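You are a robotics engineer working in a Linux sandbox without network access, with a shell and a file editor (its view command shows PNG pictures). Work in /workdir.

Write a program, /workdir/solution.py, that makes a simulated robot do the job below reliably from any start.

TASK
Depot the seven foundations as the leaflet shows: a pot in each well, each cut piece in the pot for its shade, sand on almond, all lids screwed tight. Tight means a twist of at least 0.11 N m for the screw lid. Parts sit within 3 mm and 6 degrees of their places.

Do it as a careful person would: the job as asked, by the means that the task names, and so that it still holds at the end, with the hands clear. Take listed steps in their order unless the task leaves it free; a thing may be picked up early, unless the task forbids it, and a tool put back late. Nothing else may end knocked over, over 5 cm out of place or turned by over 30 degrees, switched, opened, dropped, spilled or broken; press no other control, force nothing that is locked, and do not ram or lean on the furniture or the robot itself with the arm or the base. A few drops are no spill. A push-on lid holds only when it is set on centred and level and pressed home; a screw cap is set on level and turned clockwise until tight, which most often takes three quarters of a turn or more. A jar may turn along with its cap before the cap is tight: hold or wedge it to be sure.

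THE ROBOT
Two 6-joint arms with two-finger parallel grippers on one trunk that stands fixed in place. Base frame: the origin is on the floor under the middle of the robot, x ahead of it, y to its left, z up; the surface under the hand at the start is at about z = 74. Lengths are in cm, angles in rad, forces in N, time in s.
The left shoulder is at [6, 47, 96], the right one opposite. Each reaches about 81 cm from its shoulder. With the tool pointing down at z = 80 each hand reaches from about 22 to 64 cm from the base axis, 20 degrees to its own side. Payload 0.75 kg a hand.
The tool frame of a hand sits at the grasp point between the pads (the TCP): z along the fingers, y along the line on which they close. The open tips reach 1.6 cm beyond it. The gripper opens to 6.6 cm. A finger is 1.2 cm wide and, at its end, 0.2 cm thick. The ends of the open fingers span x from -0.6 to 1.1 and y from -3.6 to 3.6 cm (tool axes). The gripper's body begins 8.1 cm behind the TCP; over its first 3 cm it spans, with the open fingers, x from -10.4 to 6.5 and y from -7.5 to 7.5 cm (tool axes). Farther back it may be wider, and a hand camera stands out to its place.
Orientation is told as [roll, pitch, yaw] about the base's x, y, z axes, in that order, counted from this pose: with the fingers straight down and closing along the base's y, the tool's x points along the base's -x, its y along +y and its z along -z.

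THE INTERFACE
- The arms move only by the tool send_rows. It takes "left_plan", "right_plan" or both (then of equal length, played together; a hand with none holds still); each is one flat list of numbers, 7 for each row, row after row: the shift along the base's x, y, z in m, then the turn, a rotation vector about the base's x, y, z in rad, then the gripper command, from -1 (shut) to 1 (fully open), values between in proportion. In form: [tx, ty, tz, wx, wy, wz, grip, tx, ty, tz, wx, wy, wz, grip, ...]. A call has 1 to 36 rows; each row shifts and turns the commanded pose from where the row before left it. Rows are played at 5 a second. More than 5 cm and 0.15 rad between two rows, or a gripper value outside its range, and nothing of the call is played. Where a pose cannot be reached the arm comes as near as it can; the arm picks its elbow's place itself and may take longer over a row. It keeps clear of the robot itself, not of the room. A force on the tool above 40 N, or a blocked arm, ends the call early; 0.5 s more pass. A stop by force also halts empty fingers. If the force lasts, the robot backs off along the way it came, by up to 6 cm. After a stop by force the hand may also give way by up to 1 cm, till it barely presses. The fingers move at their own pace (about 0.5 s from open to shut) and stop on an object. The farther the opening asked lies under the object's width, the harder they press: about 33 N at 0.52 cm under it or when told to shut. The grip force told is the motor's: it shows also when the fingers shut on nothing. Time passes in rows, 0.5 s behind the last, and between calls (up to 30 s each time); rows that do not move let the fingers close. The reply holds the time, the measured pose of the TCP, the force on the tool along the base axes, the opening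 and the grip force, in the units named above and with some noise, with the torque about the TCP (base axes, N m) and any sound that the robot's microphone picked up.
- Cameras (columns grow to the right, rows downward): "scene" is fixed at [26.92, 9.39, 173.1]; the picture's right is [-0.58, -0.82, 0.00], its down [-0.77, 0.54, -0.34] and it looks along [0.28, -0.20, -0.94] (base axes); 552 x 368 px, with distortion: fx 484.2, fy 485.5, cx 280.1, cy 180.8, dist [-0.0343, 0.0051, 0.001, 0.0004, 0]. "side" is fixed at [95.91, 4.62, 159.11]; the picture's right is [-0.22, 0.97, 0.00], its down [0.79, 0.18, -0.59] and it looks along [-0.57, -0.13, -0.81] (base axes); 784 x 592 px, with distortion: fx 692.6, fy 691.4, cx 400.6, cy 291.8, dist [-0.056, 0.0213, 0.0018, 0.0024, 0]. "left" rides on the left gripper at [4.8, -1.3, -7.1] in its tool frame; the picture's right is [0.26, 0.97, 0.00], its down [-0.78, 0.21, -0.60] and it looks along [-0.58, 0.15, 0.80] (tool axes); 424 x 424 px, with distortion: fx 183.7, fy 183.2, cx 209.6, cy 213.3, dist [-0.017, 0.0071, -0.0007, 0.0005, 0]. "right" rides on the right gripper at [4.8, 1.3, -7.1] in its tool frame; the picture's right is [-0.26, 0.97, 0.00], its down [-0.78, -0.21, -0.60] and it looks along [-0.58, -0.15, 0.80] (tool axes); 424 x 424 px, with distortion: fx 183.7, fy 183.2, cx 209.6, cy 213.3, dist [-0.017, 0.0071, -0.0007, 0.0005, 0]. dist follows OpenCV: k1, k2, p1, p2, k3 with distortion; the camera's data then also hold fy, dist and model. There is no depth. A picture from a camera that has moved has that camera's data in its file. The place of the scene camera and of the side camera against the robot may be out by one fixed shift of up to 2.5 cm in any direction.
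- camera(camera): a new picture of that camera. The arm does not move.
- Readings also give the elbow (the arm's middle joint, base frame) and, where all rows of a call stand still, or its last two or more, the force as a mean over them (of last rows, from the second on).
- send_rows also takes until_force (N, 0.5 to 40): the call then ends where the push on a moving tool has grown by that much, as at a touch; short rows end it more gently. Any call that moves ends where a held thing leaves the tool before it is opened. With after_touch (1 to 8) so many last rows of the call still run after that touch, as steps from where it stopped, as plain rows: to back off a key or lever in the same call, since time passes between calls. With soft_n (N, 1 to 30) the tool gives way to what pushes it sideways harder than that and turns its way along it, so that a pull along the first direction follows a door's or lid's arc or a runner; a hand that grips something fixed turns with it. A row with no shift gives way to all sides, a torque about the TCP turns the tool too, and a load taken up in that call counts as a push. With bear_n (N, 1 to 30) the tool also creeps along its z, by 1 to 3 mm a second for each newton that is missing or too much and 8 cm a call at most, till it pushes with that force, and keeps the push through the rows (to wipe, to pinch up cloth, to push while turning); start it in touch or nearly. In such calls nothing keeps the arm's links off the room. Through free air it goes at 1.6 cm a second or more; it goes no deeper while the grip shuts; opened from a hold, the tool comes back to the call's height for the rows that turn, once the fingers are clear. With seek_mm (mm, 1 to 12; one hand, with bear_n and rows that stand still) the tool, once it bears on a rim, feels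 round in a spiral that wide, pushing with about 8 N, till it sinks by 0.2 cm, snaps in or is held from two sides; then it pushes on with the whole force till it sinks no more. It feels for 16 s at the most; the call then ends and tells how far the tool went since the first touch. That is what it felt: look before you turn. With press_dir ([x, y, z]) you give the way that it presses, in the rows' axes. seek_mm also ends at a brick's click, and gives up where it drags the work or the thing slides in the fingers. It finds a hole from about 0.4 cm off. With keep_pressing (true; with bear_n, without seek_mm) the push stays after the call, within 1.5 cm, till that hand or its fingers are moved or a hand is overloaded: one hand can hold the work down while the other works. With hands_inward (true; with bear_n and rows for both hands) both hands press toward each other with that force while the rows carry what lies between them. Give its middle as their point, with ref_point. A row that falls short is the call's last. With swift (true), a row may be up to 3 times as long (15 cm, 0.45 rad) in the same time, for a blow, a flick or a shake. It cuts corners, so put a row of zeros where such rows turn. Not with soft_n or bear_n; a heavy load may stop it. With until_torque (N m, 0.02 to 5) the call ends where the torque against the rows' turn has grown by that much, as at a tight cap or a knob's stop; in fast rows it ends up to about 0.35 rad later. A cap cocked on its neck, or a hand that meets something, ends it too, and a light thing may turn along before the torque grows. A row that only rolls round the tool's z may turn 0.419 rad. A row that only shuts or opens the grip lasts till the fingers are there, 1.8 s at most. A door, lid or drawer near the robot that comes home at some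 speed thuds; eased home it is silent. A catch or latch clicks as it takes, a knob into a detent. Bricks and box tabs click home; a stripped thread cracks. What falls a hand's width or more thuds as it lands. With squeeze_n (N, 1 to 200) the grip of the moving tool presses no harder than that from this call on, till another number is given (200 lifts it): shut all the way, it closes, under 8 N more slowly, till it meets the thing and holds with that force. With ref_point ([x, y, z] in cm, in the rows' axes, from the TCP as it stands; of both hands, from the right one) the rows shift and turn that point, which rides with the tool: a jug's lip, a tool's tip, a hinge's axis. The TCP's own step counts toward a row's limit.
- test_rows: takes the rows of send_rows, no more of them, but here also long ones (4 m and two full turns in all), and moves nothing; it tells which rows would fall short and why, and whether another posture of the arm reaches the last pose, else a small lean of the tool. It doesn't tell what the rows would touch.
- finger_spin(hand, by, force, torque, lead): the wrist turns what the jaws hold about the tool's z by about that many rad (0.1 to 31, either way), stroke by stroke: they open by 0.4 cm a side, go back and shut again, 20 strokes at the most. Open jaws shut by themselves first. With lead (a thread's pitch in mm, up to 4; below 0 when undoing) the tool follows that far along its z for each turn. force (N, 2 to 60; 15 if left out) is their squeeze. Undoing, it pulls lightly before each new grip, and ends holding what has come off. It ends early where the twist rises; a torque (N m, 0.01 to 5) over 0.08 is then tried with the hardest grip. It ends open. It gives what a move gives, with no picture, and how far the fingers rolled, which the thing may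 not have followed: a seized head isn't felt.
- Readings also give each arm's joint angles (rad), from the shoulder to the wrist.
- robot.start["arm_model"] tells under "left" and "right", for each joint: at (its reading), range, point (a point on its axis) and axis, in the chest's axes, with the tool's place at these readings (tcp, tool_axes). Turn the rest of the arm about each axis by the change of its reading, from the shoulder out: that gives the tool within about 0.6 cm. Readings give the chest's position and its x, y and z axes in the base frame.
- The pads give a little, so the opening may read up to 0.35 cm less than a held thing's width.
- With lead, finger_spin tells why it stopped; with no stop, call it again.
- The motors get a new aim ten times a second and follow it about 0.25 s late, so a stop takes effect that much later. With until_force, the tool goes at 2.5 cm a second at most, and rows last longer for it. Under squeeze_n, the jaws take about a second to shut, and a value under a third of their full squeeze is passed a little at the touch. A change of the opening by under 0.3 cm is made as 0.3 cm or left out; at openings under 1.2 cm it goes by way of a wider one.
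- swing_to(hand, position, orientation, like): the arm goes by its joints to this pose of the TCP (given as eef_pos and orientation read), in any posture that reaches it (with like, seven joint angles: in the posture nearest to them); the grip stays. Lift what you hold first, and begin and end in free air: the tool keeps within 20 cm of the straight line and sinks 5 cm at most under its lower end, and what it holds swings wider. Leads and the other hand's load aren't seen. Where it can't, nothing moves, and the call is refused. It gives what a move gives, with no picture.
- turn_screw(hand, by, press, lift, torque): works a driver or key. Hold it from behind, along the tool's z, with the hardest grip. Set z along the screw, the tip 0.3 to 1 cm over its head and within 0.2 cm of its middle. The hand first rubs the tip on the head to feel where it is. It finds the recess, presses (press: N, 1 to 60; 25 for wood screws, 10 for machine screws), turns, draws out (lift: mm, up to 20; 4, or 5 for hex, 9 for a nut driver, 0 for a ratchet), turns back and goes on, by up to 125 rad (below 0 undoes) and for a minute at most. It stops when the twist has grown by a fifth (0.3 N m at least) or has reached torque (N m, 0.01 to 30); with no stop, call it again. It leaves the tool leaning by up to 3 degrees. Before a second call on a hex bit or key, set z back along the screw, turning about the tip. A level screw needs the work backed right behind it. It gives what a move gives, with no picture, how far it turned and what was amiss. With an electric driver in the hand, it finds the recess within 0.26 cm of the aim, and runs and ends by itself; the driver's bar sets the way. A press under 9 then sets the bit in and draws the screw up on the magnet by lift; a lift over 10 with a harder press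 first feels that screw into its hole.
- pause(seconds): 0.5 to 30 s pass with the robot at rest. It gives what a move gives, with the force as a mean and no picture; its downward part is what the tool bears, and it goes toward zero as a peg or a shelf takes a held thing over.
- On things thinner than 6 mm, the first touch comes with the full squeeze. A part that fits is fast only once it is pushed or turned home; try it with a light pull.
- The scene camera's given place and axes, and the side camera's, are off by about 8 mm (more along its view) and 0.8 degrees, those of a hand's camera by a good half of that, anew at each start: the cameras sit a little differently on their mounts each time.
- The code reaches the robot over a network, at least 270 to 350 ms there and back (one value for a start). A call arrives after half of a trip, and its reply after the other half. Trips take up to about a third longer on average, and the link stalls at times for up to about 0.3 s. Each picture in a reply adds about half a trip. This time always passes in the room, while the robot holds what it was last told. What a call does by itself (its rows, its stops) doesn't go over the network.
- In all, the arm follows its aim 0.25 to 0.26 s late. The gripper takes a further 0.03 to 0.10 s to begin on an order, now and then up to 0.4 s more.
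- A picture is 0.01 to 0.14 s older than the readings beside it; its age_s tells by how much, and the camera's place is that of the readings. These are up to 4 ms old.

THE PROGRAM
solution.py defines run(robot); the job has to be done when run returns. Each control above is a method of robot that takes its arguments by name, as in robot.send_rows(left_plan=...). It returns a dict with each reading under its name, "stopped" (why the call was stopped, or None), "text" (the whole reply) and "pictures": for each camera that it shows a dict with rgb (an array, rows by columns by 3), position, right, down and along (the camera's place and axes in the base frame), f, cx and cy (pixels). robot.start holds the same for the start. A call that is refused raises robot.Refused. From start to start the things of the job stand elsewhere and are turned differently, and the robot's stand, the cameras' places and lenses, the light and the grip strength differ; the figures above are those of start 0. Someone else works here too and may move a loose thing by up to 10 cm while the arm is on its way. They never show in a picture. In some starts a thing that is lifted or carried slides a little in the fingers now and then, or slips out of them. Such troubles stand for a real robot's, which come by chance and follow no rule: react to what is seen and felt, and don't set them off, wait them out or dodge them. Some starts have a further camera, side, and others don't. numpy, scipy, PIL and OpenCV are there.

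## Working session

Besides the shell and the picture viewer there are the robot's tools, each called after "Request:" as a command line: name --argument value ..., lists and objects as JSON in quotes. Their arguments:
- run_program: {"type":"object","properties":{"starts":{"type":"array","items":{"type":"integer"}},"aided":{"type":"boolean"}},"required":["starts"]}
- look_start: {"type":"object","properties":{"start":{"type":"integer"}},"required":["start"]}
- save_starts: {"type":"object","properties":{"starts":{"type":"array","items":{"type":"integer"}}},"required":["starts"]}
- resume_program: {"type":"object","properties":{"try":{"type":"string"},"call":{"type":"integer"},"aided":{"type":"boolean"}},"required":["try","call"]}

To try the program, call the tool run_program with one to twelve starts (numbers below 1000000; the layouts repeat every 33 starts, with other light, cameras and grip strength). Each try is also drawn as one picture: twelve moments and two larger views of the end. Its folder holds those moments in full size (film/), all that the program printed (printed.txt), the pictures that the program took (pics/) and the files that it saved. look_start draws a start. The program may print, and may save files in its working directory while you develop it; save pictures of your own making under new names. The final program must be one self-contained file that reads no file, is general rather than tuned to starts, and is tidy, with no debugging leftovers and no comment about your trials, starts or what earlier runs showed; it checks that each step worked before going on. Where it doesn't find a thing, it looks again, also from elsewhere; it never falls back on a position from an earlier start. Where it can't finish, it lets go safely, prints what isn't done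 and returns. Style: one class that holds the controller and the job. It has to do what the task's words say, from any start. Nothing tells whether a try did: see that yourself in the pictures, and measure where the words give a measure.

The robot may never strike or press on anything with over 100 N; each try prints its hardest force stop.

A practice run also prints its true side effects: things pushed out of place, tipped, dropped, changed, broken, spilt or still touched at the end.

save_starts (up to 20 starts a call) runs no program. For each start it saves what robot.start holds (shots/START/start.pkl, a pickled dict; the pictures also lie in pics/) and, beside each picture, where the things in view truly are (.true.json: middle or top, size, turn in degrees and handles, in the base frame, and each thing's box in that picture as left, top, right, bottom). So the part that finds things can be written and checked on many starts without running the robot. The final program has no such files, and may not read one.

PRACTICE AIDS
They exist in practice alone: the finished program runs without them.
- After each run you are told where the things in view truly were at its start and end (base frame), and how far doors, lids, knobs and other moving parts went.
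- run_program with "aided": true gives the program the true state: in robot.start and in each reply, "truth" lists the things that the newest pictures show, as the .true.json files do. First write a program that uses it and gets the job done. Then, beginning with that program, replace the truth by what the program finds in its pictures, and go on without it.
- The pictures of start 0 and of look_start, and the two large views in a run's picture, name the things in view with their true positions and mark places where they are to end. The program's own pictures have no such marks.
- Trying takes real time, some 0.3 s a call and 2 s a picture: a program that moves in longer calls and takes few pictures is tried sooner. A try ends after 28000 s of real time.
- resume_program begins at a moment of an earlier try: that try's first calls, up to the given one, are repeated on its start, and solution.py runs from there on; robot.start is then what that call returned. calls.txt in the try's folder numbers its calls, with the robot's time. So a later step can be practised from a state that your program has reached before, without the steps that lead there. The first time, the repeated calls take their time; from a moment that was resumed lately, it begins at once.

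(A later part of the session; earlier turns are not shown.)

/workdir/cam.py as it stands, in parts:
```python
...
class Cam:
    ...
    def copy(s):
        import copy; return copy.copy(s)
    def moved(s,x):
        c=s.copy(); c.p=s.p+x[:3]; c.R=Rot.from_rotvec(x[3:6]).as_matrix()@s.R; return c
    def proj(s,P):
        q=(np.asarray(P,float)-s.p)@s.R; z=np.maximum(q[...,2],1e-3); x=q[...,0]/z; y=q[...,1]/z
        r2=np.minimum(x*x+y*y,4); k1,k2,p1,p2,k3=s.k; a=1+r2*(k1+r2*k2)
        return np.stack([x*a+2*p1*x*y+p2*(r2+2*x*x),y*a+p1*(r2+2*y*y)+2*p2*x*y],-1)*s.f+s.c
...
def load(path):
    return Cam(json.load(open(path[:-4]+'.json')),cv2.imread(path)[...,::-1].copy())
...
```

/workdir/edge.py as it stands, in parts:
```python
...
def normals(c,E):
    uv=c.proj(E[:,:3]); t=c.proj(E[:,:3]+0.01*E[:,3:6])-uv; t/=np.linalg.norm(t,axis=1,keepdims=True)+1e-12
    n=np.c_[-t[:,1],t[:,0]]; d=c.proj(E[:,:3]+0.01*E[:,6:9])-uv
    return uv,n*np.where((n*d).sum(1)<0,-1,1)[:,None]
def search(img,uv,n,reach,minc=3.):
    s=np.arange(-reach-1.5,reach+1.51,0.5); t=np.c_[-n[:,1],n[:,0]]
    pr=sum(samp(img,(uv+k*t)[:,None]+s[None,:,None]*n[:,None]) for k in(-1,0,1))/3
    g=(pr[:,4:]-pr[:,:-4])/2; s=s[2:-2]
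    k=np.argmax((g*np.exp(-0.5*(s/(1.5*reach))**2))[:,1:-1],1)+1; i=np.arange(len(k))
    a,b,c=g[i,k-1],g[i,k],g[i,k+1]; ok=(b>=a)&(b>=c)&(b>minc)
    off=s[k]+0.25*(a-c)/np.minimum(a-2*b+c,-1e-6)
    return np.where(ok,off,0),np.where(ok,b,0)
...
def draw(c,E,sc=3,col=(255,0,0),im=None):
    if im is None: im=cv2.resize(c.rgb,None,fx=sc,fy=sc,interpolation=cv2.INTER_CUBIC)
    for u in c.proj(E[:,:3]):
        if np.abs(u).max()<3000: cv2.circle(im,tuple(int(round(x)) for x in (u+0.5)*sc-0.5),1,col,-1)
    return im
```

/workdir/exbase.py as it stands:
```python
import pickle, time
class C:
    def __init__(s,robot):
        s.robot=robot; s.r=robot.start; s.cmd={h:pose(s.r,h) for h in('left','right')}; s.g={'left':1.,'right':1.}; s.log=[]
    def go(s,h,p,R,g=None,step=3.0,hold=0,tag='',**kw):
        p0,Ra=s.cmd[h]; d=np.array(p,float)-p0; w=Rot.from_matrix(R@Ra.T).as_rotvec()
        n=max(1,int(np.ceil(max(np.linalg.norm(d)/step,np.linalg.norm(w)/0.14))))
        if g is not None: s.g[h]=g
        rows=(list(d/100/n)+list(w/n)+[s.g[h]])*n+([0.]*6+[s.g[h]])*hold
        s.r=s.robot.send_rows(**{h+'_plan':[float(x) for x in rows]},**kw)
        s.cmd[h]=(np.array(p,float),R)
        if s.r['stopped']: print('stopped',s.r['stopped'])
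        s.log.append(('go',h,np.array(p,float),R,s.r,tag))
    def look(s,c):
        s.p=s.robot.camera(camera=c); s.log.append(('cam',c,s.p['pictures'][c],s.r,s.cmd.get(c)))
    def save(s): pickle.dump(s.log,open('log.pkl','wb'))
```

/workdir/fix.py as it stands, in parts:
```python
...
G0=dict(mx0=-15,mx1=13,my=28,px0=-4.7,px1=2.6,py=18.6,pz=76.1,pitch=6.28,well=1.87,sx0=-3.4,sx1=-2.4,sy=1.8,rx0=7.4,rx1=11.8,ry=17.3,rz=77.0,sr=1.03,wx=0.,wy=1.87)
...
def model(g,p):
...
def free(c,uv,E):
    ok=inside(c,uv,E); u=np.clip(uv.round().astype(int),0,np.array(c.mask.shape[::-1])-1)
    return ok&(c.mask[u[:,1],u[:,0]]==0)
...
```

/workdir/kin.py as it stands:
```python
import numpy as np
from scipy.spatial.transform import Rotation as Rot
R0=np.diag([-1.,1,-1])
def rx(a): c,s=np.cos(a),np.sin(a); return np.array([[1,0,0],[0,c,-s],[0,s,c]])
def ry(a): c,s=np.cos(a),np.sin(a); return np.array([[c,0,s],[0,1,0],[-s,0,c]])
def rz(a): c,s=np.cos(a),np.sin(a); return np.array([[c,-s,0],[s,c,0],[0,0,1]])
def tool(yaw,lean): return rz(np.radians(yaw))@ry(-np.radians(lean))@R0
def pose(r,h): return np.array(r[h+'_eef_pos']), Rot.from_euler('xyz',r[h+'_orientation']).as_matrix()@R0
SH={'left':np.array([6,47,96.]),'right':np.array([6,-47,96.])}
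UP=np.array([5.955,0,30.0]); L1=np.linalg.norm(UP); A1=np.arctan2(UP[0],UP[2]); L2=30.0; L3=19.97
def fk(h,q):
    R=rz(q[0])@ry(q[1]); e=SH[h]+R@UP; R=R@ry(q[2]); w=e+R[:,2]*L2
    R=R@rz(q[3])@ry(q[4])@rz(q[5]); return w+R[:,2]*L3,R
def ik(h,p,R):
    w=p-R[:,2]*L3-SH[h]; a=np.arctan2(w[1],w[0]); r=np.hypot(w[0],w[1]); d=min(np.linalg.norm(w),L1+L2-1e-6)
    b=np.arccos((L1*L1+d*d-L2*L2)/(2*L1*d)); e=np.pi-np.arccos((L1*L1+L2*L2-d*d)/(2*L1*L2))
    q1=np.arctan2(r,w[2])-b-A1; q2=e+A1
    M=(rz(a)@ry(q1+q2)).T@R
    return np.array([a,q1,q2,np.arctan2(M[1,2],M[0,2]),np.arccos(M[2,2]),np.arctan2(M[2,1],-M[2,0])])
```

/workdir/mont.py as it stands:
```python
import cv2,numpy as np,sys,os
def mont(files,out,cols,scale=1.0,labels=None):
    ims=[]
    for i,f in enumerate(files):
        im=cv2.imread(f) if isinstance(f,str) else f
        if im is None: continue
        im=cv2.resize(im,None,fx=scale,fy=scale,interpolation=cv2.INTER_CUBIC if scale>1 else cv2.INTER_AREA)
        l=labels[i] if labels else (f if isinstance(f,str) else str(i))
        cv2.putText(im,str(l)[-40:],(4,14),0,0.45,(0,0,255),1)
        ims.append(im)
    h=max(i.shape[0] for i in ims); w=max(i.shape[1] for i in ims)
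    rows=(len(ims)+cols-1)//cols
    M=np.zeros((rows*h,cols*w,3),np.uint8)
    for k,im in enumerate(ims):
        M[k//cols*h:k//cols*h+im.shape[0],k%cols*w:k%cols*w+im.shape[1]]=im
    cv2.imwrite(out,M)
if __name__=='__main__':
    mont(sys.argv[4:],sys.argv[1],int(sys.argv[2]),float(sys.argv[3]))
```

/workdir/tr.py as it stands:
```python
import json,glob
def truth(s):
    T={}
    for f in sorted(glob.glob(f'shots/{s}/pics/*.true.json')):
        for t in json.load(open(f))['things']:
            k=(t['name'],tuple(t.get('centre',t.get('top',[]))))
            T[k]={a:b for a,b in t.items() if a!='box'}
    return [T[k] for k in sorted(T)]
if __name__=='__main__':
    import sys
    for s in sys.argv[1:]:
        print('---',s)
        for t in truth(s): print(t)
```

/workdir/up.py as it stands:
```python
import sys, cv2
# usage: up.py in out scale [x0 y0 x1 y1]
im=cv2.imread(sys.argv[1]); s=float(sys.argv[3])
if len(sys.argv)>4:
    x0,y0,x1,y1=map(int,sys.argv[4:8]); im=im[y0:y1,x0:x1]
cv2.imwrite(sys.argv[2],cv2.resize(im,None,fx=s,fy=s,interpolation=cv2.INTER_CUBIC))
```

```bash
cd /workdir; cat > t6.py <<'E'
from fix import *
from mont import mont
np.set_printoptions(precision=3,suppress=True,linewidth=200)
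D=[list(d) for d in pickle.load(open('ba.pkl','rb')) if d[0].info['q']>0.55]
g=dict(G0); K=list(g)
for reach in(4,3,2,2,1.5,1.5):
    A=np.eye(len(K))*1.; b=np.zeros(len(K)); st_={}; sv=[]
    for d in D:
        c,x=d; cc=c.moved(x); E,N=model(g,cc.p); uv,n=normals(cc,E); ok=free(cc,uv,E)
        off,st=search(c.im,uv[ok],n[ok],reach); E,N,uv,n=E[ok],N[ok],uv[ok],n[ok]
        J=np.stack([((c.moved(x+e).proj(E[:,:3])-uv)*n).sum(1)/1e-4 for e in np.eye(6)*1e-4],1)
        JG=np.stack([((cc.proj(model({**g,k:g[k]+1e-3},cc.p)[0][ok,:3])-uv)*n).sum(1)/1e-3 for k in K],1)
        W=(st>0)/(1+(off/(0.4*reach))**2)**2
        # only silhouette / clean edges
        vis={'mat0':cc.p[0]<g['mx0'],'mat1':cc.p[0]>g['mx1'],'mat2':cc.p[1]<-g['my'],'mat3':cc.p[1]>g['my'],'pal0':cc.p[0]<g['px0'],'pal2':cc.p[1]<-g['py'],'pal3':cc.p[1]>g['py'],'rack0':1,'rack2':cc.p[1]<-g['ry'],'rack3':cc.p[1]>g['ry']}
        for k,v in vis.items():
            if v: W[N==k]*=0.05
        H=J.T@(J*W[:,None])+np.eye(6)*1e-2; B=J.T@(JG*W[:,None]); Hi=np.linalg.inv(H)
        A+=JG.T@(JG*W[:,None])-B.T@Hi@B; b+=JG.T@(W*off)-B.T@Hi@(J.T@(W*off)); sv.append((Hi,B,J.T@(W*off)))
        for k in set(N): st_.setdefault(k+('v' if vis.get(k,0) else ''),[]).append(np.c_[off,st][N==k])
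    for k,v in(('wx',0.),):
        i=K.index(k); A[i,i]+=0
    dg=np.linalg.solve(A,b)
    for k,e in zip(K,dg): g[k]+=e
    for d,(Hi,B,r) in zip(D,sv): d[1]=d[1]+Hi@(r-B@dg)
    print({k:round(float(v),3) for k,v in g.items()})
for k in sorted(st_):
    a=np.concatenate(st_[k]); f=a[:,1]>0
    print(k,len(a),'found %.2f med %.2f mad %.2f str %.1f'%(f.mean(),np.median(a[f,0]),np.median(np.abs(a[f,0])),np.median(a[f,1])))
pickle.dump((g,D),open('ba2.pkl','wb'))
mont([draw(D[i][0].moved(D[i][1]),model(g,D[i][0].p)[0],2)[...,::-1].copy() for i in(12,50,100,190)],'v/a.png',2)
E
time python3 t6.py
```

```text
{'mx0': -15.11, 'mx1': 12.923, 'my': 28.048, 'px0': -4.616, 'px1': 2.654, 'py': 18.614, 'pz': 76.035, 'pitch': 6.296, 'well': 1.864, 'sx0': -3.257, 'sx1': -2.293, 'sy': 1.783, 'rx0': 7.35, 'rx1': 11.749, 'ry': 17.231, 'rz': 76.969, 'sr': 0.978, 'wx': 0.01, 'wy': 1.859}
{'mx0': -15.143, 'mx1': 12.917, 'my': 28.043, 'px0': -4.603, 'px1': 2.657, 'py': 18.615, 'pz': 76.013, 'pitch': 6.297, 'well': 1.863, 'sx0': -3.246, 'sx1': -2.283, 'sy': 1.782, 'rx0': 7.334, 'rx1': 11.734, 'ry': 17.218, 'rz': 76.953, 'sr': 0.973, 'wx': 0.014, 'wy': 1.859}
{'mx0': -15.15, 'mx1': 12.908, 'my': 28.032, 'px0': -4.598, 'px1': 2.657, 'py': 18.616, 'pz': 75.998, 'pitch': 6.298, 'well': 1.862, 'sx0': -3.243, 'sx1': -2.281, 'sy': 1.782, 'rx0': 7.326, 'rx1': 11.725, 'ry': 17.213, 'rz': 76.944, 'sr': 0.972, 'wx': 0.016, 'wy': 1.86}
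{'mx0': -15.153, 'mx1': 12.905, 'my': 28.027, 'px0': -4.596, 'px1': 2.658, 'py': 18.616, 'pz': 75.992, 'pitch': 6.298, 'well': 1.862, 'sx0': -3.243, 'sx1': -2.28, 'sy': 1.782, 'rx0': 7.323, 'rx1': 11.721, 'ry': 17.211, 'rz': 76.939, 'sr': 0.972, 'wx': 0.016, 'wy': 1.86}
{'mx0': -15.153, 'mx1': 12.898, 'my': 28.02, 'px0': -4.594, 'px1': 2.658, 'py': 18.616, 'pz': 75.986, 'pitch': 6.298, 'well': 1.862, 'sx0': -3.242, 'sx1': -2.279, 'sy': 1.782, 'rx0': 7.321, 'rx1': 11.717, 'ry': 17.211, 'rz': 76.935, 'sr': 0.971, 'wx': 0.017, 'wy': 1.86}
{'mx0': -15.153, 'mx1': 12.892, 'my': 28.016, 'px0': -4.593, 'px1': 2.658, 'py': 18.615, 'pz': 75.982, 'pitch': 6.298, 'well': 1.862, 'sx0': -3.241, 'sx1': -2.278, 'sy': 1.782, 'rx0': 7.318, 'rx1': 11.711, 'ry': 17.208, 'rz': 76.933, 'sr': 0.971, 'wx': 0.017, 'wy': 1.86}
mat0 2081 found 0.83 med 0.01 mad 0.10 str 14.2
mat0v 125 found 0.54 med 0.59 mad 0.59 str 11.0
mat1 5298 found 0.32 med 0.00 mad 0.15 str 24.0
mat2 1191 found 0.73 med 0.04 mad 0.10 str 22.8
mat2v 23 found 0.13 med -0.48 mad 0.48 str 7.5
mat3 1804 found 0.96 med -0.01 mad 0.06 str 28.2
mat3v 451 found 0.78 med 0.57 mad 0.57 str 24.5
pal0 512 found 0.95 med 0.04 mad 0.09 str 56.8
pal0v 6178 found 0.81 med -0.16 mad 0.19 str 33.1
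pal1 7299 found 0.99 med -0.01 mad 0.06 str 49.0
pal2 416 found 0.94 med -0.04 mad 0.11 str 48.7
pal2v 105 found 0.84 med 0.06 mad 0.16 str 46.9
pal3 386 found 0.92 med -0.09 mad 0.13 str 47.0
pal3v 410 found 0.88 med 0.05 mad 0.15 str 35.0
rack0v 4672 found 0.81 med -0.05 mad 0.34 str 17.6
rack1 4680 found 0.22 med 0.00 mad 0.17 str 9.9
rack2 412 found 0.66 med -0.04 mad 0.08 str 30.9
rack2v 86 found 0.74 med 0.16 mad 0.22 str 22.7
rack3 354 found 0.65 med -0.01 mad 0.11 str 30.4
rack3v 302 found 0.76 med -0.12 mad 0.17 str 15.0
stick0 4708 found 0.88 med -0.05 mad 0.12 str 38.0
stick1 4572 found 0.93 med -0.01 mad 0.10 str 37.7
sw0 5559 found 0.94 med -0.03 mad 0.10 str 45.0
sw1 5747 found 0.92 med -0.03 mad 0.11 str 45.6
sw2 1363 found 0.87 med 0.00 mad 0.15 str 45.6
sw3 1432 found 0.92 med -0.02 mad 0.10 str 44.9
well0 4335 found 0.94 med 0.00 mad 0.10 str 24.2
well1 4342 found 0.94 med -0.01 mad 0.10 str 25.8
well2 4238 found 0.93 med -0.02 mad 0.09 str 22.1
well3 4414 found 0.93 med -0.01 mad 0.11 str 37.6
real	0m42.575s
user	0m42.304s
sys	0m0.452s
```

View /workdir/v/a.png

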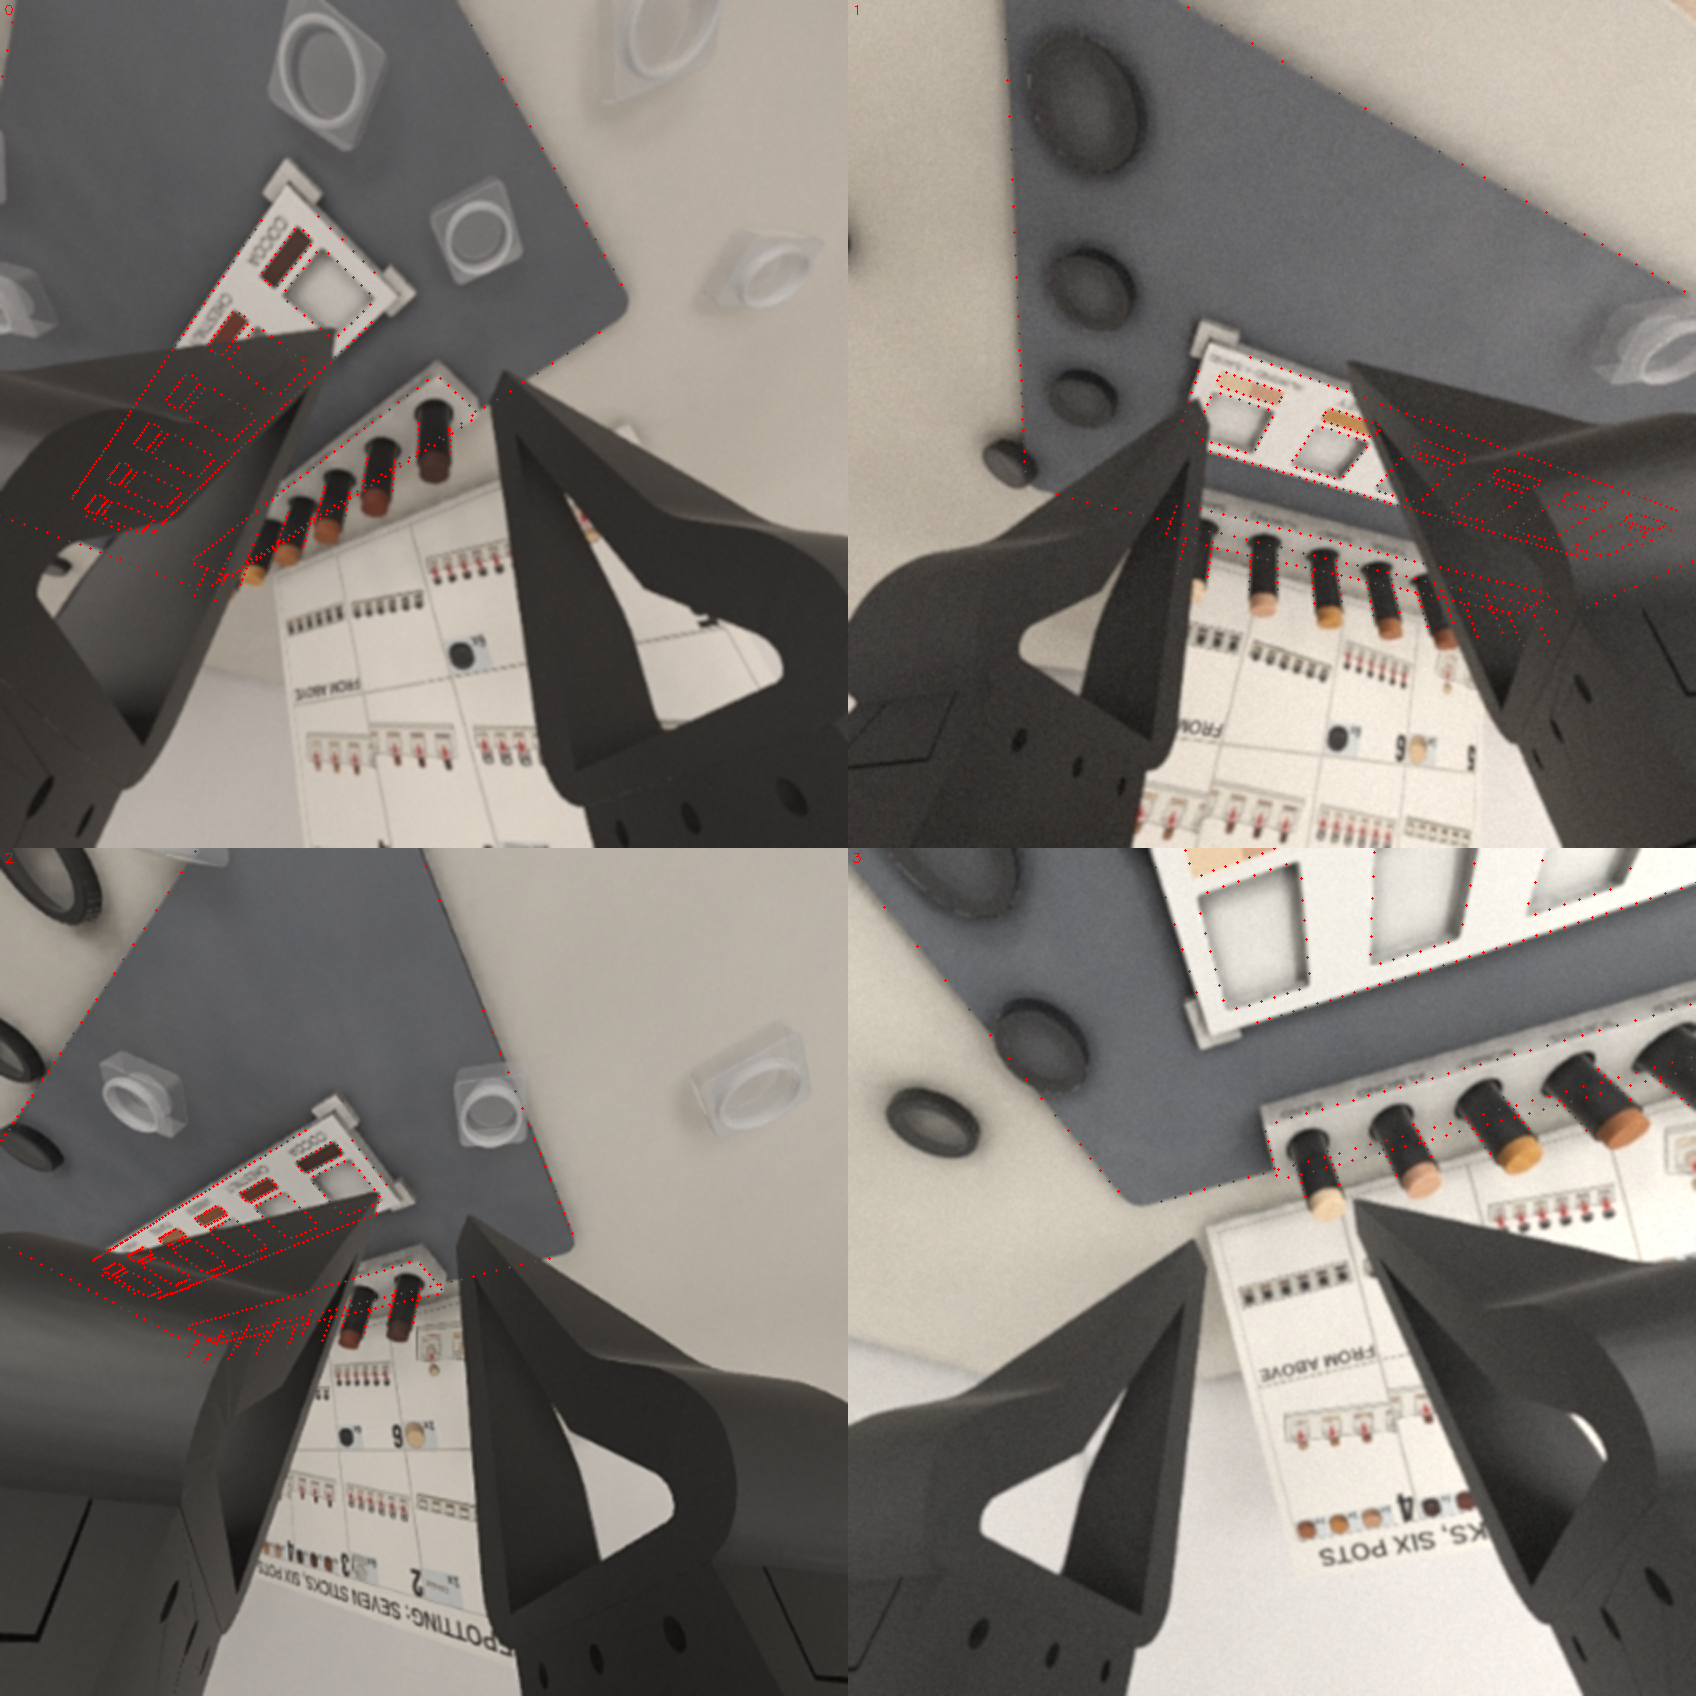

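```bash
cd /workdir
cat > t7.py <<'E'
from fix import *
from scipy.optimize import least_squares
np.set_printoptions(precision=2,suppress=True,linewidth=200)
g,D=pickle.load(open('ba2.pkl','rb'))
rows=[]
for c,x in D:
    cc=c.moved(x); R=cc.R@c.tool.R.T; p=cc.p-R@c.tool.p+c.info['org']+[0.08,0,0]
    h=c.info['h']; pr,Rr=c.info['read']; p2,R2=pose(c.info['r'],h)
    rows.append(dict(s=c.info['s'],h=h,q=ik(h,pr,Rr),q2=ik(h,p2,R2),qc=ik(h,*c.info['cmd']),p=p,R=R,pr=pr,Rr=Rr,d2=pr-p2,Q=c.info['q']))
pickle.dump(rows,open('rows.pkl','wb'))
for s in(0,9,14):
  for h in('left','right'):
    S=[r for r in rows if r['s']==s and r['h']==h]
    e=np.array([np.r_[r['p']-r['pr'],np.degrees(Rot.from_matrix(r['R']@r['Rr'].T).as_rotvec())] for r in S])
    print(s,h,len(S),'mean',e.mean(0),'sd',e.std(0),'cam-eef',np.mean([r['d2'] for r in S],0),np.std([r['d2'] for r in S],0))
    if s==9 and h=='left':
        for r,ee in list(zip(S,e))[:24]: print('  ',r['q'],ee,((ik(h,r['p'],r['R'])-r['q'])*1000).round(),((r['qc']-r['q'])*1000).round())
E
python3 t7.py
```

```text
0 left 33 mean [ 0.11 -0.1   0.36 -0.08 -0.73 -0.76] sd [0.12 0.09 0.11 0.28 0.26 0.17] cam-eef [-0.09 -0.04 -0.05] [0.02 0.03 0.02]
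0 right 36 mean [ 0.13  0.24  0.18 -2.64 -2.15  5.14] sd [0.12 0.17 0.15 0.46 0.51 0.37] cam-eef [-0.03 -0.06 -0.01] [0.04 0.03 0.05]
9 left 32 mean [ 0.04  0.54  0.23 -2.46  2.94  4.97] sd [0.1  0.17 0.18 0.33 0.44 0.43] cam-eef [ 0.05 -0.05 -0.03] [0.02 0.05 0.05]
   [-0.8   0.54  1.42  0.08  1.12 -0.29] [-0.03  0.45  0.24 -2.09  2.85  5.23] [ 29.  -6.  -0. -64.  18. -37.] [-2.  8.  1. 15.  0. -7.]
   [-0.79  0.58  1.47  0.13  1.15 -0.28] [-0.07  0.44  0.24 -1.92  2.4   5.51] [ 30.  -7.   0. -63.  17. -36.] [ 1. 15. -7. 11.  9. -1.]
   [-0.8   0.57  1.44  0.09  1.12 -0.29] [-0.05  0.48  0.25 -2.03  2.65  5.38] [ 30.  -8.   3. -64.  15. -36.] [ -2. -19. -14.   4.  -1.  -4.]
   [-0.81  0.53  1.4   0.05  1.08 -0.31] [ 0.    0.51  0.25 -2.23  3.11  5.05] [ 30.  -8.   3. -66.  15. -36.] [ -6. -20. -12.   8.   2.  -8.]
   [-0.83  0.49  1.35  0.01  1.03 -0.33] [ 0.07  0.57  0.26 -2.42  3.55  4.61] [ 30.  -9.   5. -68.  15. -33.] [ -5. -23. -10.  12.   5. -10.]
   [-0.83  0.47  1.34  0.    1.04 -0.33] [ 0.1   0.55  0.27 -2.46  3.69  4.47] [ 31.  -7.   1. -68.  18. -34.] [-2.  5.  3. 15.  4. -8.]
   [-0.82  0.5   1.39  0.04  1.07 -0.32] [ 0.01  0.54  0.26 -2.3   3.2   4.89] [ 30.  -9.   5. -65.  14. -36.] [ 2. 14. -7. 13. 10. -3.]
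   [-0.8   0.54  1.43  0.08  1.11 -0.3 ] [-0.    0.47  0.25 -2.11  2.88  5.22] [ 30.  -6.  -1. -65.  18. -36.] [ 2. 13. -3. 13.  6. -2.]
   [-0.87  0.76  1.03  0.47  1.24 -1.38] [ 0.03  0.79 -0.17 -2.89  2.3   4.78] [ 27.  -8.   4. -60.  10. -43.] [  2.   4. -16.  -7.   6.   4.]
   [-0.86  0.65  1.14  0.2   1.16 -0.77] [-0.    0.64  0.1  -2.55  2.92  4.61] [ 28. -11.  10. -62.   8. -39.] [  4. -25.   1.  -2.   6.   5.]
   [-0.83  0.73  1.11 -0.05  1.13  0.18] [ 0.16  0.5   0.35 -2.05  3.63  4.7 ] [ 30.  -5.  -1. -67.  21. -36.] [-2.  0. -8. 16. -1. -6.]
   [-0.52  0.25  1.72 -0.19  0.9   0.53] [ 0.15  0.36  0.45 -3.11  3.16  4.76] [ 33.  -1.  -9. -69.  28. -31.] [  0. -23.  10.  11. -15.  -7.]
   [-0.79  0.23  1.9   0.44  0.84 -1.27] [-0.16  0.73  0.02 -2.47  1.92  5.85] [ 27. -10.   2. -58.  15. -43.] [ 2.  8. -5. -3.  3.  0.]
   [-0.77  0.6   1.15  0.31  1.27 -1.2 ] [-0.08  0.55 -0.   -2.75  2.42  4.65] [ 27.  -5.  -3. -61.  17. -41.] [ 4. -3. -5. -6. -0. -1.]
   [-0.79  0.34  1.59  0.01  1.07 -0.09] [-0.05  0.42  0.32 -2.19  3.17  5.06] [ 31.  -7.  -0. -65.  20. -36.] [ -6. -21.   6.  11.  -3.  -5.]
   [-0.67  0.77  0.95 -0.04  1.34  0.34] [ 0.07  0.43  0.41 -2.4   3.14  4.26] [ 29.  -1. -10. -65.  26. -38.] [-3.  0. -6. 12. -7. -1.]
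   [-0.63  0.21  1.79 -0.22  0.94  0.73] [ 0.1   0.28  0.45 -2.51  3.34  4.97] [ 32.  -3.  -5. -66.  24. -34.] [ -4. -24.  20.  11. -30.   0.]
   [-0.77  0.32  1.66 -0.1   1.02  0.44] [ 0.06  0.35  0.39 -2.06  3.4   5.01] [ 32.  -4.  -4. -66.  24. -33.] [ -2.   3.  -5.  18. -10.  -7.]
   [-0.73  0.44  1.44 -0.09  1.22  0.71] [ 0.03  0.32  0.44 -2.01  3.28  4.75] [ 31.  -2.  -8. -64.  27. -36.] [ -5.  -4.   1.  25. -15.  -8.]
   [-0.83  0.79  0.95  0.41  1.29 -1.32] [-0.03  0.73 -0.1  -2.88  2.3   4.63] [ 27. -10.   8. -60.   9. -44.] [  2.   0. -11.  -4.  -0.   5.]
   [-0.55  0.58  1.2  -0.06  1.25  0.29] [ 0.04  0.35  0.42 -2.77  2.86  4.44] [ 29.   0. -12. -64.  27. -38.] [ -3. -24.   1.  14. -12.  -6.]
   [-0.9   0.64  1.15  0.21  1.24 -1.04] [-0.04  0.62  0.09 -2.35  2.8   4.65] [ 27. -12.  11. -61.   8. -40.] [ 3. -4.  1. -0. -6. -3.]
   [-0.57  0.53  1.48 -0.31  0.88  0.82] [ 0.3   0.41  0.53 -2.84  3.48  4.76] [ 31.  -1.  -8. -67.  27. -35.] [ -3. -25.  -3.   7. -10.  -1.]
   [-0.85  0.48  1.48  0.17  0.87 -0.49] [ 0.11  0.69  0.1  -2.56  3.13  5.11] [ 29.  -9.   6. -65.  11. -36.] [  4. -23.   2.   6.   7.  -4.]
9 right 37 mean [ 0.03 -0.15  0.16 -0.32 -0.11  1.27] sd [0.04 0.05 0.04 0.45 0.21 0.15] cam-eef [0.03 0.01 0.01] [0.03 0.02 0.02]
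14 left 38 mean [ 0.19  0.39  0.18  1.6   0.71 -0.68] sd [0.1  0.09 0.09 0.21 0.44 0.4 ] cam-eef [ 0.06 -0.04 -0.04] [0.03 0.03 0.03]
14 right 36 mean [ 0.06 -0.6   0.17  2.11  2.72 -3.81] sd [0.13 0.23 0.22 0.51 0.45 0.45] cam-eef [0.04 0.01 0.02] [0.03 0.03 0.02]
```

```bash
cd /workdir; cat > t8.py <<'E'
from fix import *
from scipy.optimize import least_squares
np.set_printoptions(precision=2,suppress=True,linewidth=200)
rows=pickle.load(open('rows.pkl','rb'))
def levers(h,q):
    R=rz(q[0])@ry(q[1]); e=R@UP; R=R@ry(q[2]); w=e+R[:,2]*L2; R4=R@rz(q[3]); R5=R4@ry(q[4]); R6=R5@rz(q[5])
    hand=w+R5[:,2]*9-R6[:,0]*1.0; u=rz(q[0])[:,0]
    t2=(0.8*e@u/2+0.8*(e+w)@u/2+1.0*hand@u)/100; t3=(0.8*(w-e)@u/2+1.0*(hand-e)@u)/40
    m=np.cross(hand-w,[0,0,-1])/9
    return np.array([0,t2,t3,m@R[:,2],m@R4[:,1],m@R5[:,2]])
def pred(h,r,v,key):
    q=r[key]; d=np.clip((r['qc']-q-np.array([-2,-3,-8,5,2,-3])*1e-3)/(np.array([3,15,7,4,4,4])*1e-3),-1,1)
    p,R=fk(h,q+v[:6]+v[6:12]*levers(h,q)+v[12:18]*d)
    return p+v[18:21]+R@v[21:24],R
for key in('q','q2'):
 for name,sd in(('offs',[.1]*6+[1e-6]*12+[1e-4]*6),('offs+base',[.1]*6+[1e-6]*12+[.5]*3+[1e-4]*3),('offs+base+tool',[.1]*6+[1e-6]*12+[.5]*3+[.1]*3),('+grav',[.1]*6+[.02]*6+[1e-6]*6+[.5]*3+[.1]*3),('+back',[.1]*6+[.02]*6+[.005]*6+[.5]*3+[.1]*3)):
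  print(key,name); allr=[]
  for s in(0,9,14):
    for h in('left','right'):
        S=[r for r in rows if r['s']==s and r['h']==h and r['Q']>0.6]
        def f(v):
            o=[]
            for r in S:
                p,R=pred(h,r,v*sd,key); o.append(np.r_[(p-r['p'])/0.03,np.degrees(Rot.from_matrix(R@r['R'].T).as_rotvec())/0.1])
            return np.r_[np.ravel(o),v]
        o=least_squares(f,np.zeros(24),loss='soft_l1',f_scale=2); e=o.fun[:-24].reshape(-1,6)*([.3]*3+[.1]*3); allr.append(e)
        if name=='+back' and key=='q': print('    ',s,h,(o.x*sd*([1000]*18+[10]*6)).round(1))
  print('  rms mm/deg',np.sqrt((np.concatenate(allr)**2).mean(0)))
E
time python3 t8.py
```

```text
q offs
  rms mm/deg [0.75 0.64 0.55 0.18 0.24 0.09]
q offs+base
  rms mm/deg [0.58 0.45 0.5  0.16 0.2  0.06]
q offs+base+tool
  rms mm/deg [0.54 0.4  0.5  0.16 0.2  0.06]
q +grav
  rms mm/deg [0.53 0.4  0.49 0.15 0.17 0.07]
q +back
     0 left [-5.5 -2.8 -1.2  8.5 -6.   3.8  0.   0.2 -1.4 -4.3 -3.3 -0.1 -0.5 -0.2  0.3 -0.8 -1.  -0.5  1.   1.1 -0.5  0.4  0.2 -1.7]
     0 right [ 15.   -6.9   5.6 -54.2   2.4 -55.6   0.    4.2  -3.9  -3.   -2.9  -3.1   0.2  -0.2  -0.2  -0.4   0.1   0.3   1.6   3.6  -2.1   0.4   0.1  -2.4]
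     9 left [ 17.6  -6.9   0.2 -62.1  16.9 -49.   -0.    3.5  -3.   -4.5   4.2  -2.4  -0.   -0.1  -0.2  -0.9  -0.7  -0.3   3.7   3.8  -0.5   0.6   0.5  -1. ]
     9 right [ -0.1  -9.7   3.2  -1.5  11.7 -25.3   0.    5.1  -4.8  -9.7  -5.   -4.3   0.3  -0.   -0.1  -0.8  -0.1   2.1   2.   -0.3  -3.7   0.7   0.2  -2.6]
     14 left [-5.3 -5.5  0.3 12.3 34.8  3.3 -0.   3.6 -2.8 -5.  -2.3  0.3 -0.2 -0.1  0.2 -0.9 -1.  -1.   6.3 -0.1  0.   0.4  0.6 -0.6]
     14 right [-18.7 -12.9  10.9  59.9  21.3  23.4   0.    4.9  -7.7 -10.   -4.1  -2.4   0.1   0.1   0.   -0.8  -0.1   1.8   4.8  -3.3  -3.3   0.4   0.1  -2.4]
  rms mm/deg [0.54 0.39 0.49 0.15 0.17 0.06]
q2 offs
  rms mm/deg [0.79 0.76 0.63 0.19 0.26 0.11]
q2 offs+base
  rms mm/deg [0.64 0.54 0.6  0.18 0.22 0.09]
q2 offs+base+tool
  rms mm/deg [0.59 0.48 0.6  0.18 0.22 0.09]
q2 +grav
  rms mm/deg [0.57 0.47 0.59 0.17 0.2  0.09]
q2 +back
  rms mm/deg [0.57 0.43 0.57 0.17 0.19 0.09]
real	1m12.327s
user	1m12.486s
sys	0m0.028s
```

```bash
cd /workdir
cat > t9.py <<'E'
from fix import *
from tr import truth
from mont import mont
g,D=pickle.load(open('ba2.pkl','rb'))
def circ(r,z,n=40):
    a=np.linspace(0,2*np.pi,n,endpoint=False); return np.c_[r*np.cos(a),r*np.sin(a),np.full(n,z)]
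def sq(z):
    t=np.linspace(-1.5,1.5,8); o=np.full(8,1.8); zz=np.full(8,z); return np.concatenate([np.c_[t,o,zz],np.c_[t,-o,zz],np.c_[o,t,zz],np.c_[-o,t,zz]])
C=[]
for c,x in D:
    cc=c.moved(x)
    for t in truth(c.info['s']):
        if 'pot' in t['name'] and t['tilt']==0:
            P=np.array(t['centre'])-c.info['org']-[0.08,0,1.2]; uv=cc.proj(P+[0,0,1.2]); d=np.linalg.norm(P-cc.p)
            if (uv>45).all() and (uv<380).all() and not c.mask[int(uv[1])-20:int(uv[1])+20,int(uv[0])-20:int(uv[0])+20].any(): C.append((d,cc,P,t,uv))
C.sort(key=lambda a:a[0]); print(len(C),[round(c[0]) for c in C[:40]])
o=[]
for d,cc,P,t,uv in C[:6]:
    w=int(184*3.6/((P-cc.p)@cc.R[:,2]))+4; sc=280/w
    M=np.array([[sc,0,280-uv[0]*sc],[0,sc,280-uv[1]*sc]]); im=cv2.warpAffine(cc.rgb,M,(560,560),flags=cv2.INTER_CUBIC).astype(np.float32)
    m=np.median(im.reshape(-1,3),0); im=np.clip((im-m)*2+100,0,255).astype(np.uint8)
    for Q,col in((circ(1.5,2.4),(255,0,0)),(circ(1.3,2.4),(255,0,0)),(circ(1.5,1.6),(0,255,0)),(sq(0),(0,0,255)),(sq(1.6),(0,255,0)),(circ(1.3,0.4),(255,255,0))):
        for u in cc.proj(Q@rz(np.radians(t['yaw'])).T+P): cv2.circle(im,tuple((M@np.r_[u,1]).round().astype(int).tolist()),1,col,-1)
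    o.append(im[...,::-1].copy())
mont(o,'v/a.png',3)
E
python3 t9.py
```

```text
228 [16, 16, 18, 18, 18, 18, 19, 19, 19, 19, 20, 20, 20, 20, 20, 20, 20, 20, 20, 20, 21, 21, 21, 21, 21, 21, 21, 21, 21, 21, 22, 22, 22, 22, 22, 22, 22, 22, 22, 22]
```

View /workdir/v/a.png

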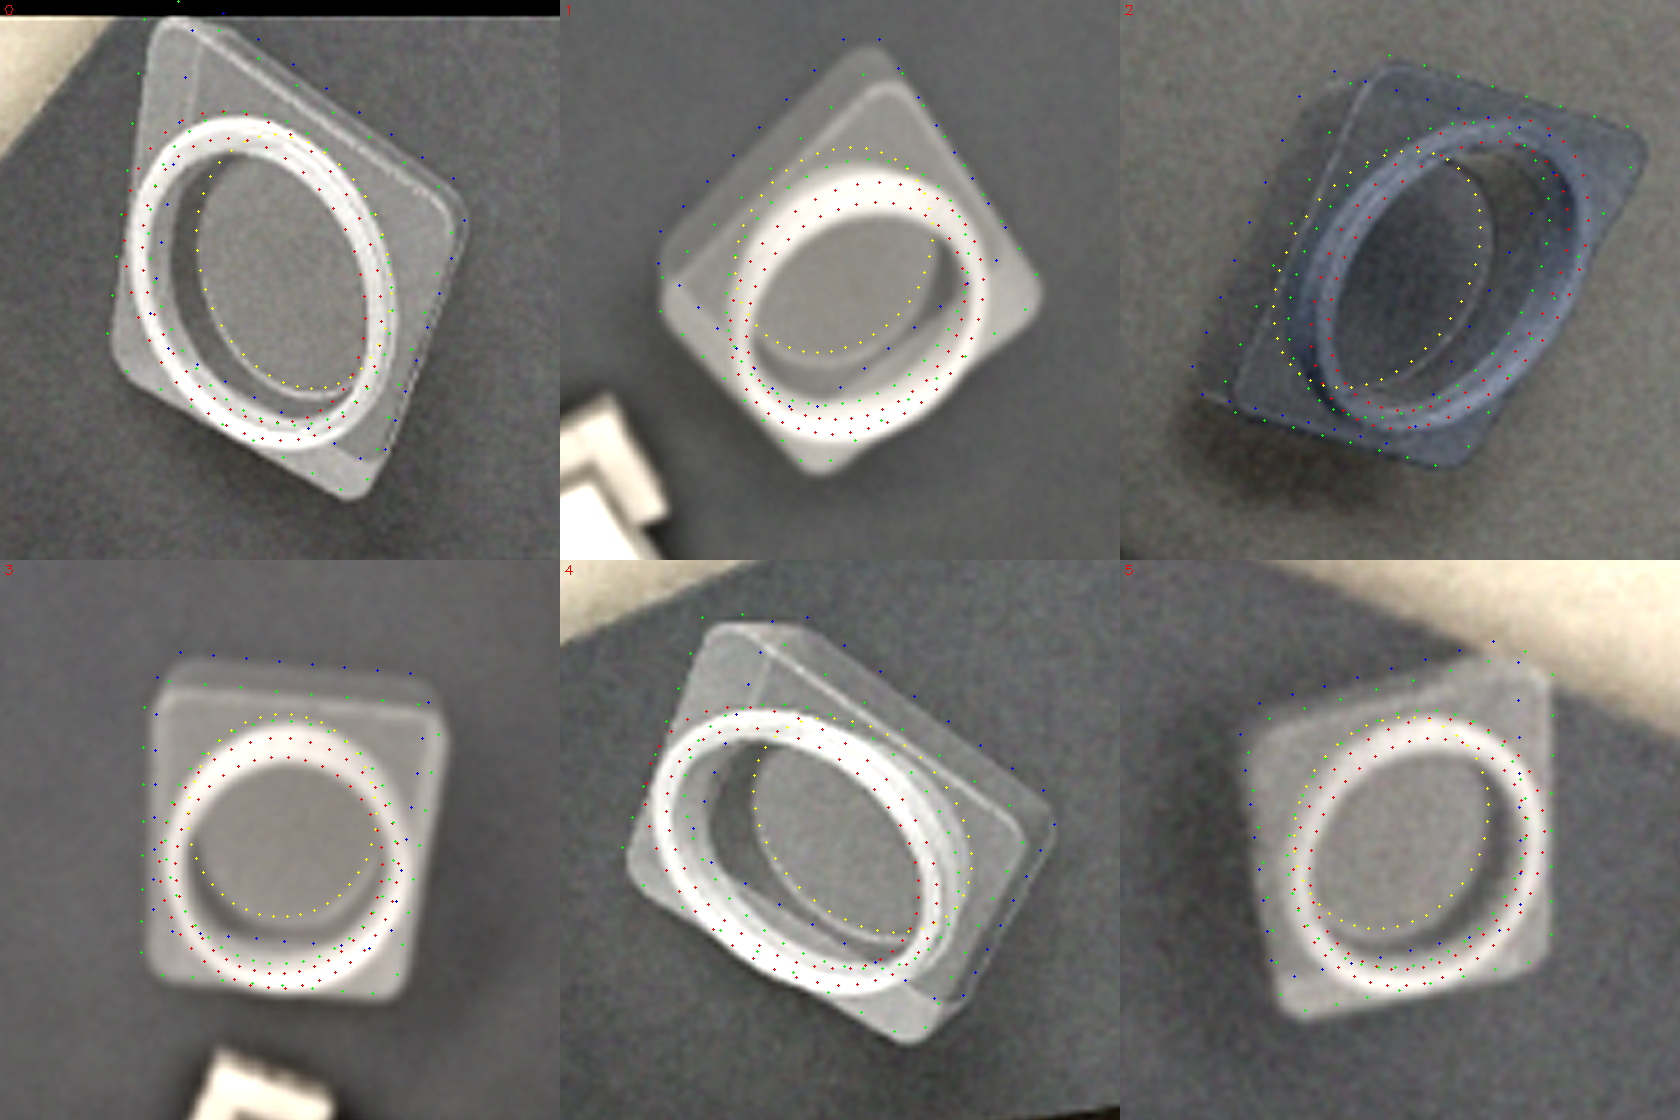

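```bash
cd /workdir; cat > e3.py <<'E'
def run(robot):
    c=C(robot); h='left'
    c.go('right',[30,-35,100],tool(0,0))
    p=np.array([46,6,88.]); R=tool(0,10); c.go(h,p,R); q0=ik(h,p,R)
    def play(qs,tag):
        rows=[]
        for q in qs:
            p,R=fk(h,q); p0,Ra=c.cmd[h]; rows+=list((p-p0)/100)+list(Rot.from_matrix(R@Ra.T).as_rotvec())+[1.]; c.cmd[h]=(p,R)
        r=robot.send_rows(left_plan=[float(x) for x in rows]); qq=ik(h,*pose(r,h))
        print(tag,((qs[-1]-q0)*1000).round(1),((qq-q0)*1000).round(1),((qs[-1]-qq)*1000).round(1),r['left_ft_force'],r['left_moment'])
    np.set_printoptions(suppress=True,linewidth=200)
    play([q0-0.03,q0-0.06],'back'); play([q0-0.03,q0],'fwd')
    for k in range(1,13): play([q0+k*0.0015],'small')
    for k in range(5):
        play([q0-0.03,q0-0.06,q0-0.06,q0-0.04,q0-0.02,q0],'rep')
    for k in range(5):
        play([q0-0.03,q0-0.06,q0-0.06,q0-0.04,q0-0.025,q0-0.015,q0-0.008,q0-0.003,q0],'slow')
    A=np.array([5,20,10,7,7,7])*1e-3
    for k in range(8):
        q=q0+(k//2)*0.002
        play([q+A*a for a in(1.5,-1.3,1.1,-.9,.7,-.5,0)],'dith')
    for k in range(3): play([q]*10,'hold')
E
cat kin.py exbase.py e3.py > solution.py
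```

```text
(no output)
```

Request:
run_program --starts '[14]'

```text
start 14: the program crashed; ended at 20 s after 17 calls; force stops 0; side effects: none; picture: runs/007_start14/film.png
truly, at the start (base frame, cm): square pot middle [52.8, 30.4, 75.2], turned -110.0 degrees; square pot middle [62.3, 29.1, 75.2], turned 169.0 degrees; square pot middle [43.7, 34.7, 75.2], turned -22.0 degrees; square pot middle [29.3, 21.1, 75.2], turned -105.0 degrees; square pot middle [44.1, 27.5, 75.2], turned -64.0 degrees; square pot middle [35.8, 9.7, 76.0], turned 31.0 degrees; cut cocoa piece middle [57.6, 9.5, 81.6], turned -90.0 degrees; cut chestnut piece middle [57.6, 4.5, 81.5], turned -90.0 degrees; cut amber piece middle [57.6, -0.5, 81.5], turned -90.0 degrees; cut toffee piece middle [57.6, -5.5, 81.5], turned -90.0 degrees; cut honey piece middle [57.6, -10.5, 81.5], turned -90.0 degrees; cut almond piece middle [57.6, -15.5, 81.5], turned -90.0 degrees; cut sand piece middle [57.6, -20.5, 81.5], turned -90.0 degrees; screw lid middle [51.4, -39.6, 74.5], turned 48.0 degrees; screw lid middle [49.3, -31.5, 75.3], turned 26.0 degrees; screw lid middle [43.2, -29.8, 75.3], turned -90.0 degrees
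truly, at the end (base frame, cm): square pot middle [52.8, 30.4, 75.2], turned -110.0 degrees; square pot middle [62.3, 29.1, 75.2], turned 169.0 degrees; square pot middle [43.7, 34.7, 75.2], turned -22.0 degrees; square pot middle [29.3, 21.1, 75.2], turned -105.0 degrees; square pot middle [44.1, 27.5, 75.2], turned -64.0 degrees; square pot middle [35.8, 9.7, 76.0], turned 31.0 degrees; cut cocoa piece middle [57.6, 9.5, 81.6], turned -90.0 degrees; cut chestnut piece middle [57.6, 4.5, 81.5], turned -90.0 degrees; cut amber piece middle [57.6, -0.5, 81.5], turned -90.0 degrees; cut toffee piece middle [57.6, -5.5, 81.5], turned -90.0 degrees; cut honey piece middle [57.6, -10.5, 81.5], turned -90.0 degrees; cut almond piece middle [57.6, -15.5, 81.5], turned -90.0 degrees; cut sand piece middle [57.6, -20.5, 81.5], turned -90.0 degrees; screw lid middle [51.4, -39.6, 74.5], turned 48.0 degrees; screw lid middle [49.3, -31.5, 75.3], turned 26.0 degrees; screw lid middle [43.2, -29.8, 75.3], turned -90.0 degrees
.07, -0.02]
small [1.5 1.5 1.5 1.5 1.5 1.5] [  3.1 -20.8  30.1  -3.3 -22.   -0.1] [ -1.6  22.3 -28.6   4.8  23.5   1.6] [0.9, -1.3, 2.2] [-0.06, 0.04, 0.01]
small [3. 3. 3. 3. 3. 3.] [  3.4 -12.8  29.8  -1.2 -13.5   1.5] [ -0.4  15.8 -26.8   4.2  16.5   1.5] [-5.6, 4.6, -0.5] [-0.1, -0.14, -0.01]
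small [4.5 4.5 4.5 4.5 4.5 4.5] [  4.1 -13.9  34.4  -2.1 -15.1   3. ] [  0.4  18.4 -29.9   6.6  19.6   1.5] [-4.8, 5.4, 0.8] [-0.23, -0.1, 0.0]
small [6. 6. 6. 6. 6. 6.] [  6.3 -11.   30.   -2.6 -11.1   4.5] [ -0.3  17.  -24.    8.6  17.1   1.5] [0.7, -1.6, 2.2] [0.09, 0.16, 0.04]
small [7.5 7.5 7.5 7.5 7.5 7.5] [  6.2  -9.8  36.1   1.5 -12.2   3.2] [  1.3  17.3 -28.6   6.   19.7   4.3] [-2.7, 2.6, -0.5] [-0.13, -0.02, 0.02]
small [9. 9. 9. 9. 9. 9.] [  7.8  -8.9  34.3   2.6 -10.3   5.6] [  1.2  17.9 -25.3   6.4  19.3   3.4] [-2.6, 2.5, 1.1] [-0.02, 0.04, 0.02]
small [10.5 10.5 10.5 10.5 10.5 10.5] [ 9.  -5.  34.3  5.4 -4.9  6.5] [  1.5  15.5 -23.8   5.1  15.4   4. ] [-5.4, 5.6, 0.3] [-0.21, -0.06, -0.02]
small [12. 12. 12. 12. 12. 12.] [12.2 -3.3 37.1  6.  -7.6  8. ] [ -0.2  15.3 -25.1   6.   19.6   4. ] [2.4, -3.3, 2.4] [0.09, 0.17, 0.03]
small [13.5 13.5 13.5 13.5 13.5 13.5] [12.  -1.9 40.7  9.6 -2.7  9.1] [  1.5  15.4 -27.2   3.9  16.2   4.4] [-5.4, 6.1, 1.3] [-0.21, -0.03, 0.0]
small [15. 15. 15. 15. 15. 15.] [13.6 -0.8 38.3  9.5 -1.5  9.9] [  1.4  15.8 -23.3   5.5  16.5   5.1] [2.2, -2.3, 2.4] [0.11, 0.18, 0.01]
small [16.5 16.5 16.5 16.5 16.5 16.5] [14.8  1.4 39.  11.9  0.7 19.9] [  1.7  15.1 -22.5   4.6  15.8  -3.4] [-3.7, 3.7, 1.2] [-0.17, -0.07, 0.01]
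small [18. 18. 18. 18. 18. 18.] [17.4  2.1 38.8 11.8 -0.2 22.4] [  0.6  15.9 -20.8   6.2  18.2  -4.4] [2.2, -2.7, 2.5] [0.03, 0.13, 0.08]
Traceback (most recent call last):
  File "solution.py", line 50, in run
    play([q0-0.03,q0-0.06,q0-0.06,q0-0.04,q0-0.02,q0],'rep')
    ~~~~^^^^^^^^^^^^^^^^^^^^^^^^^^^^^^^^^^^^^^^^^^^^^^^^^^^^
  File "solution.py", line 44, in play
    r=robot.send_rows(left_plan=[float(x) for x in rows]); qq=ik(h,*pose(r,h))
Refused: row 1 steps farther than a row can; nothing moved
```

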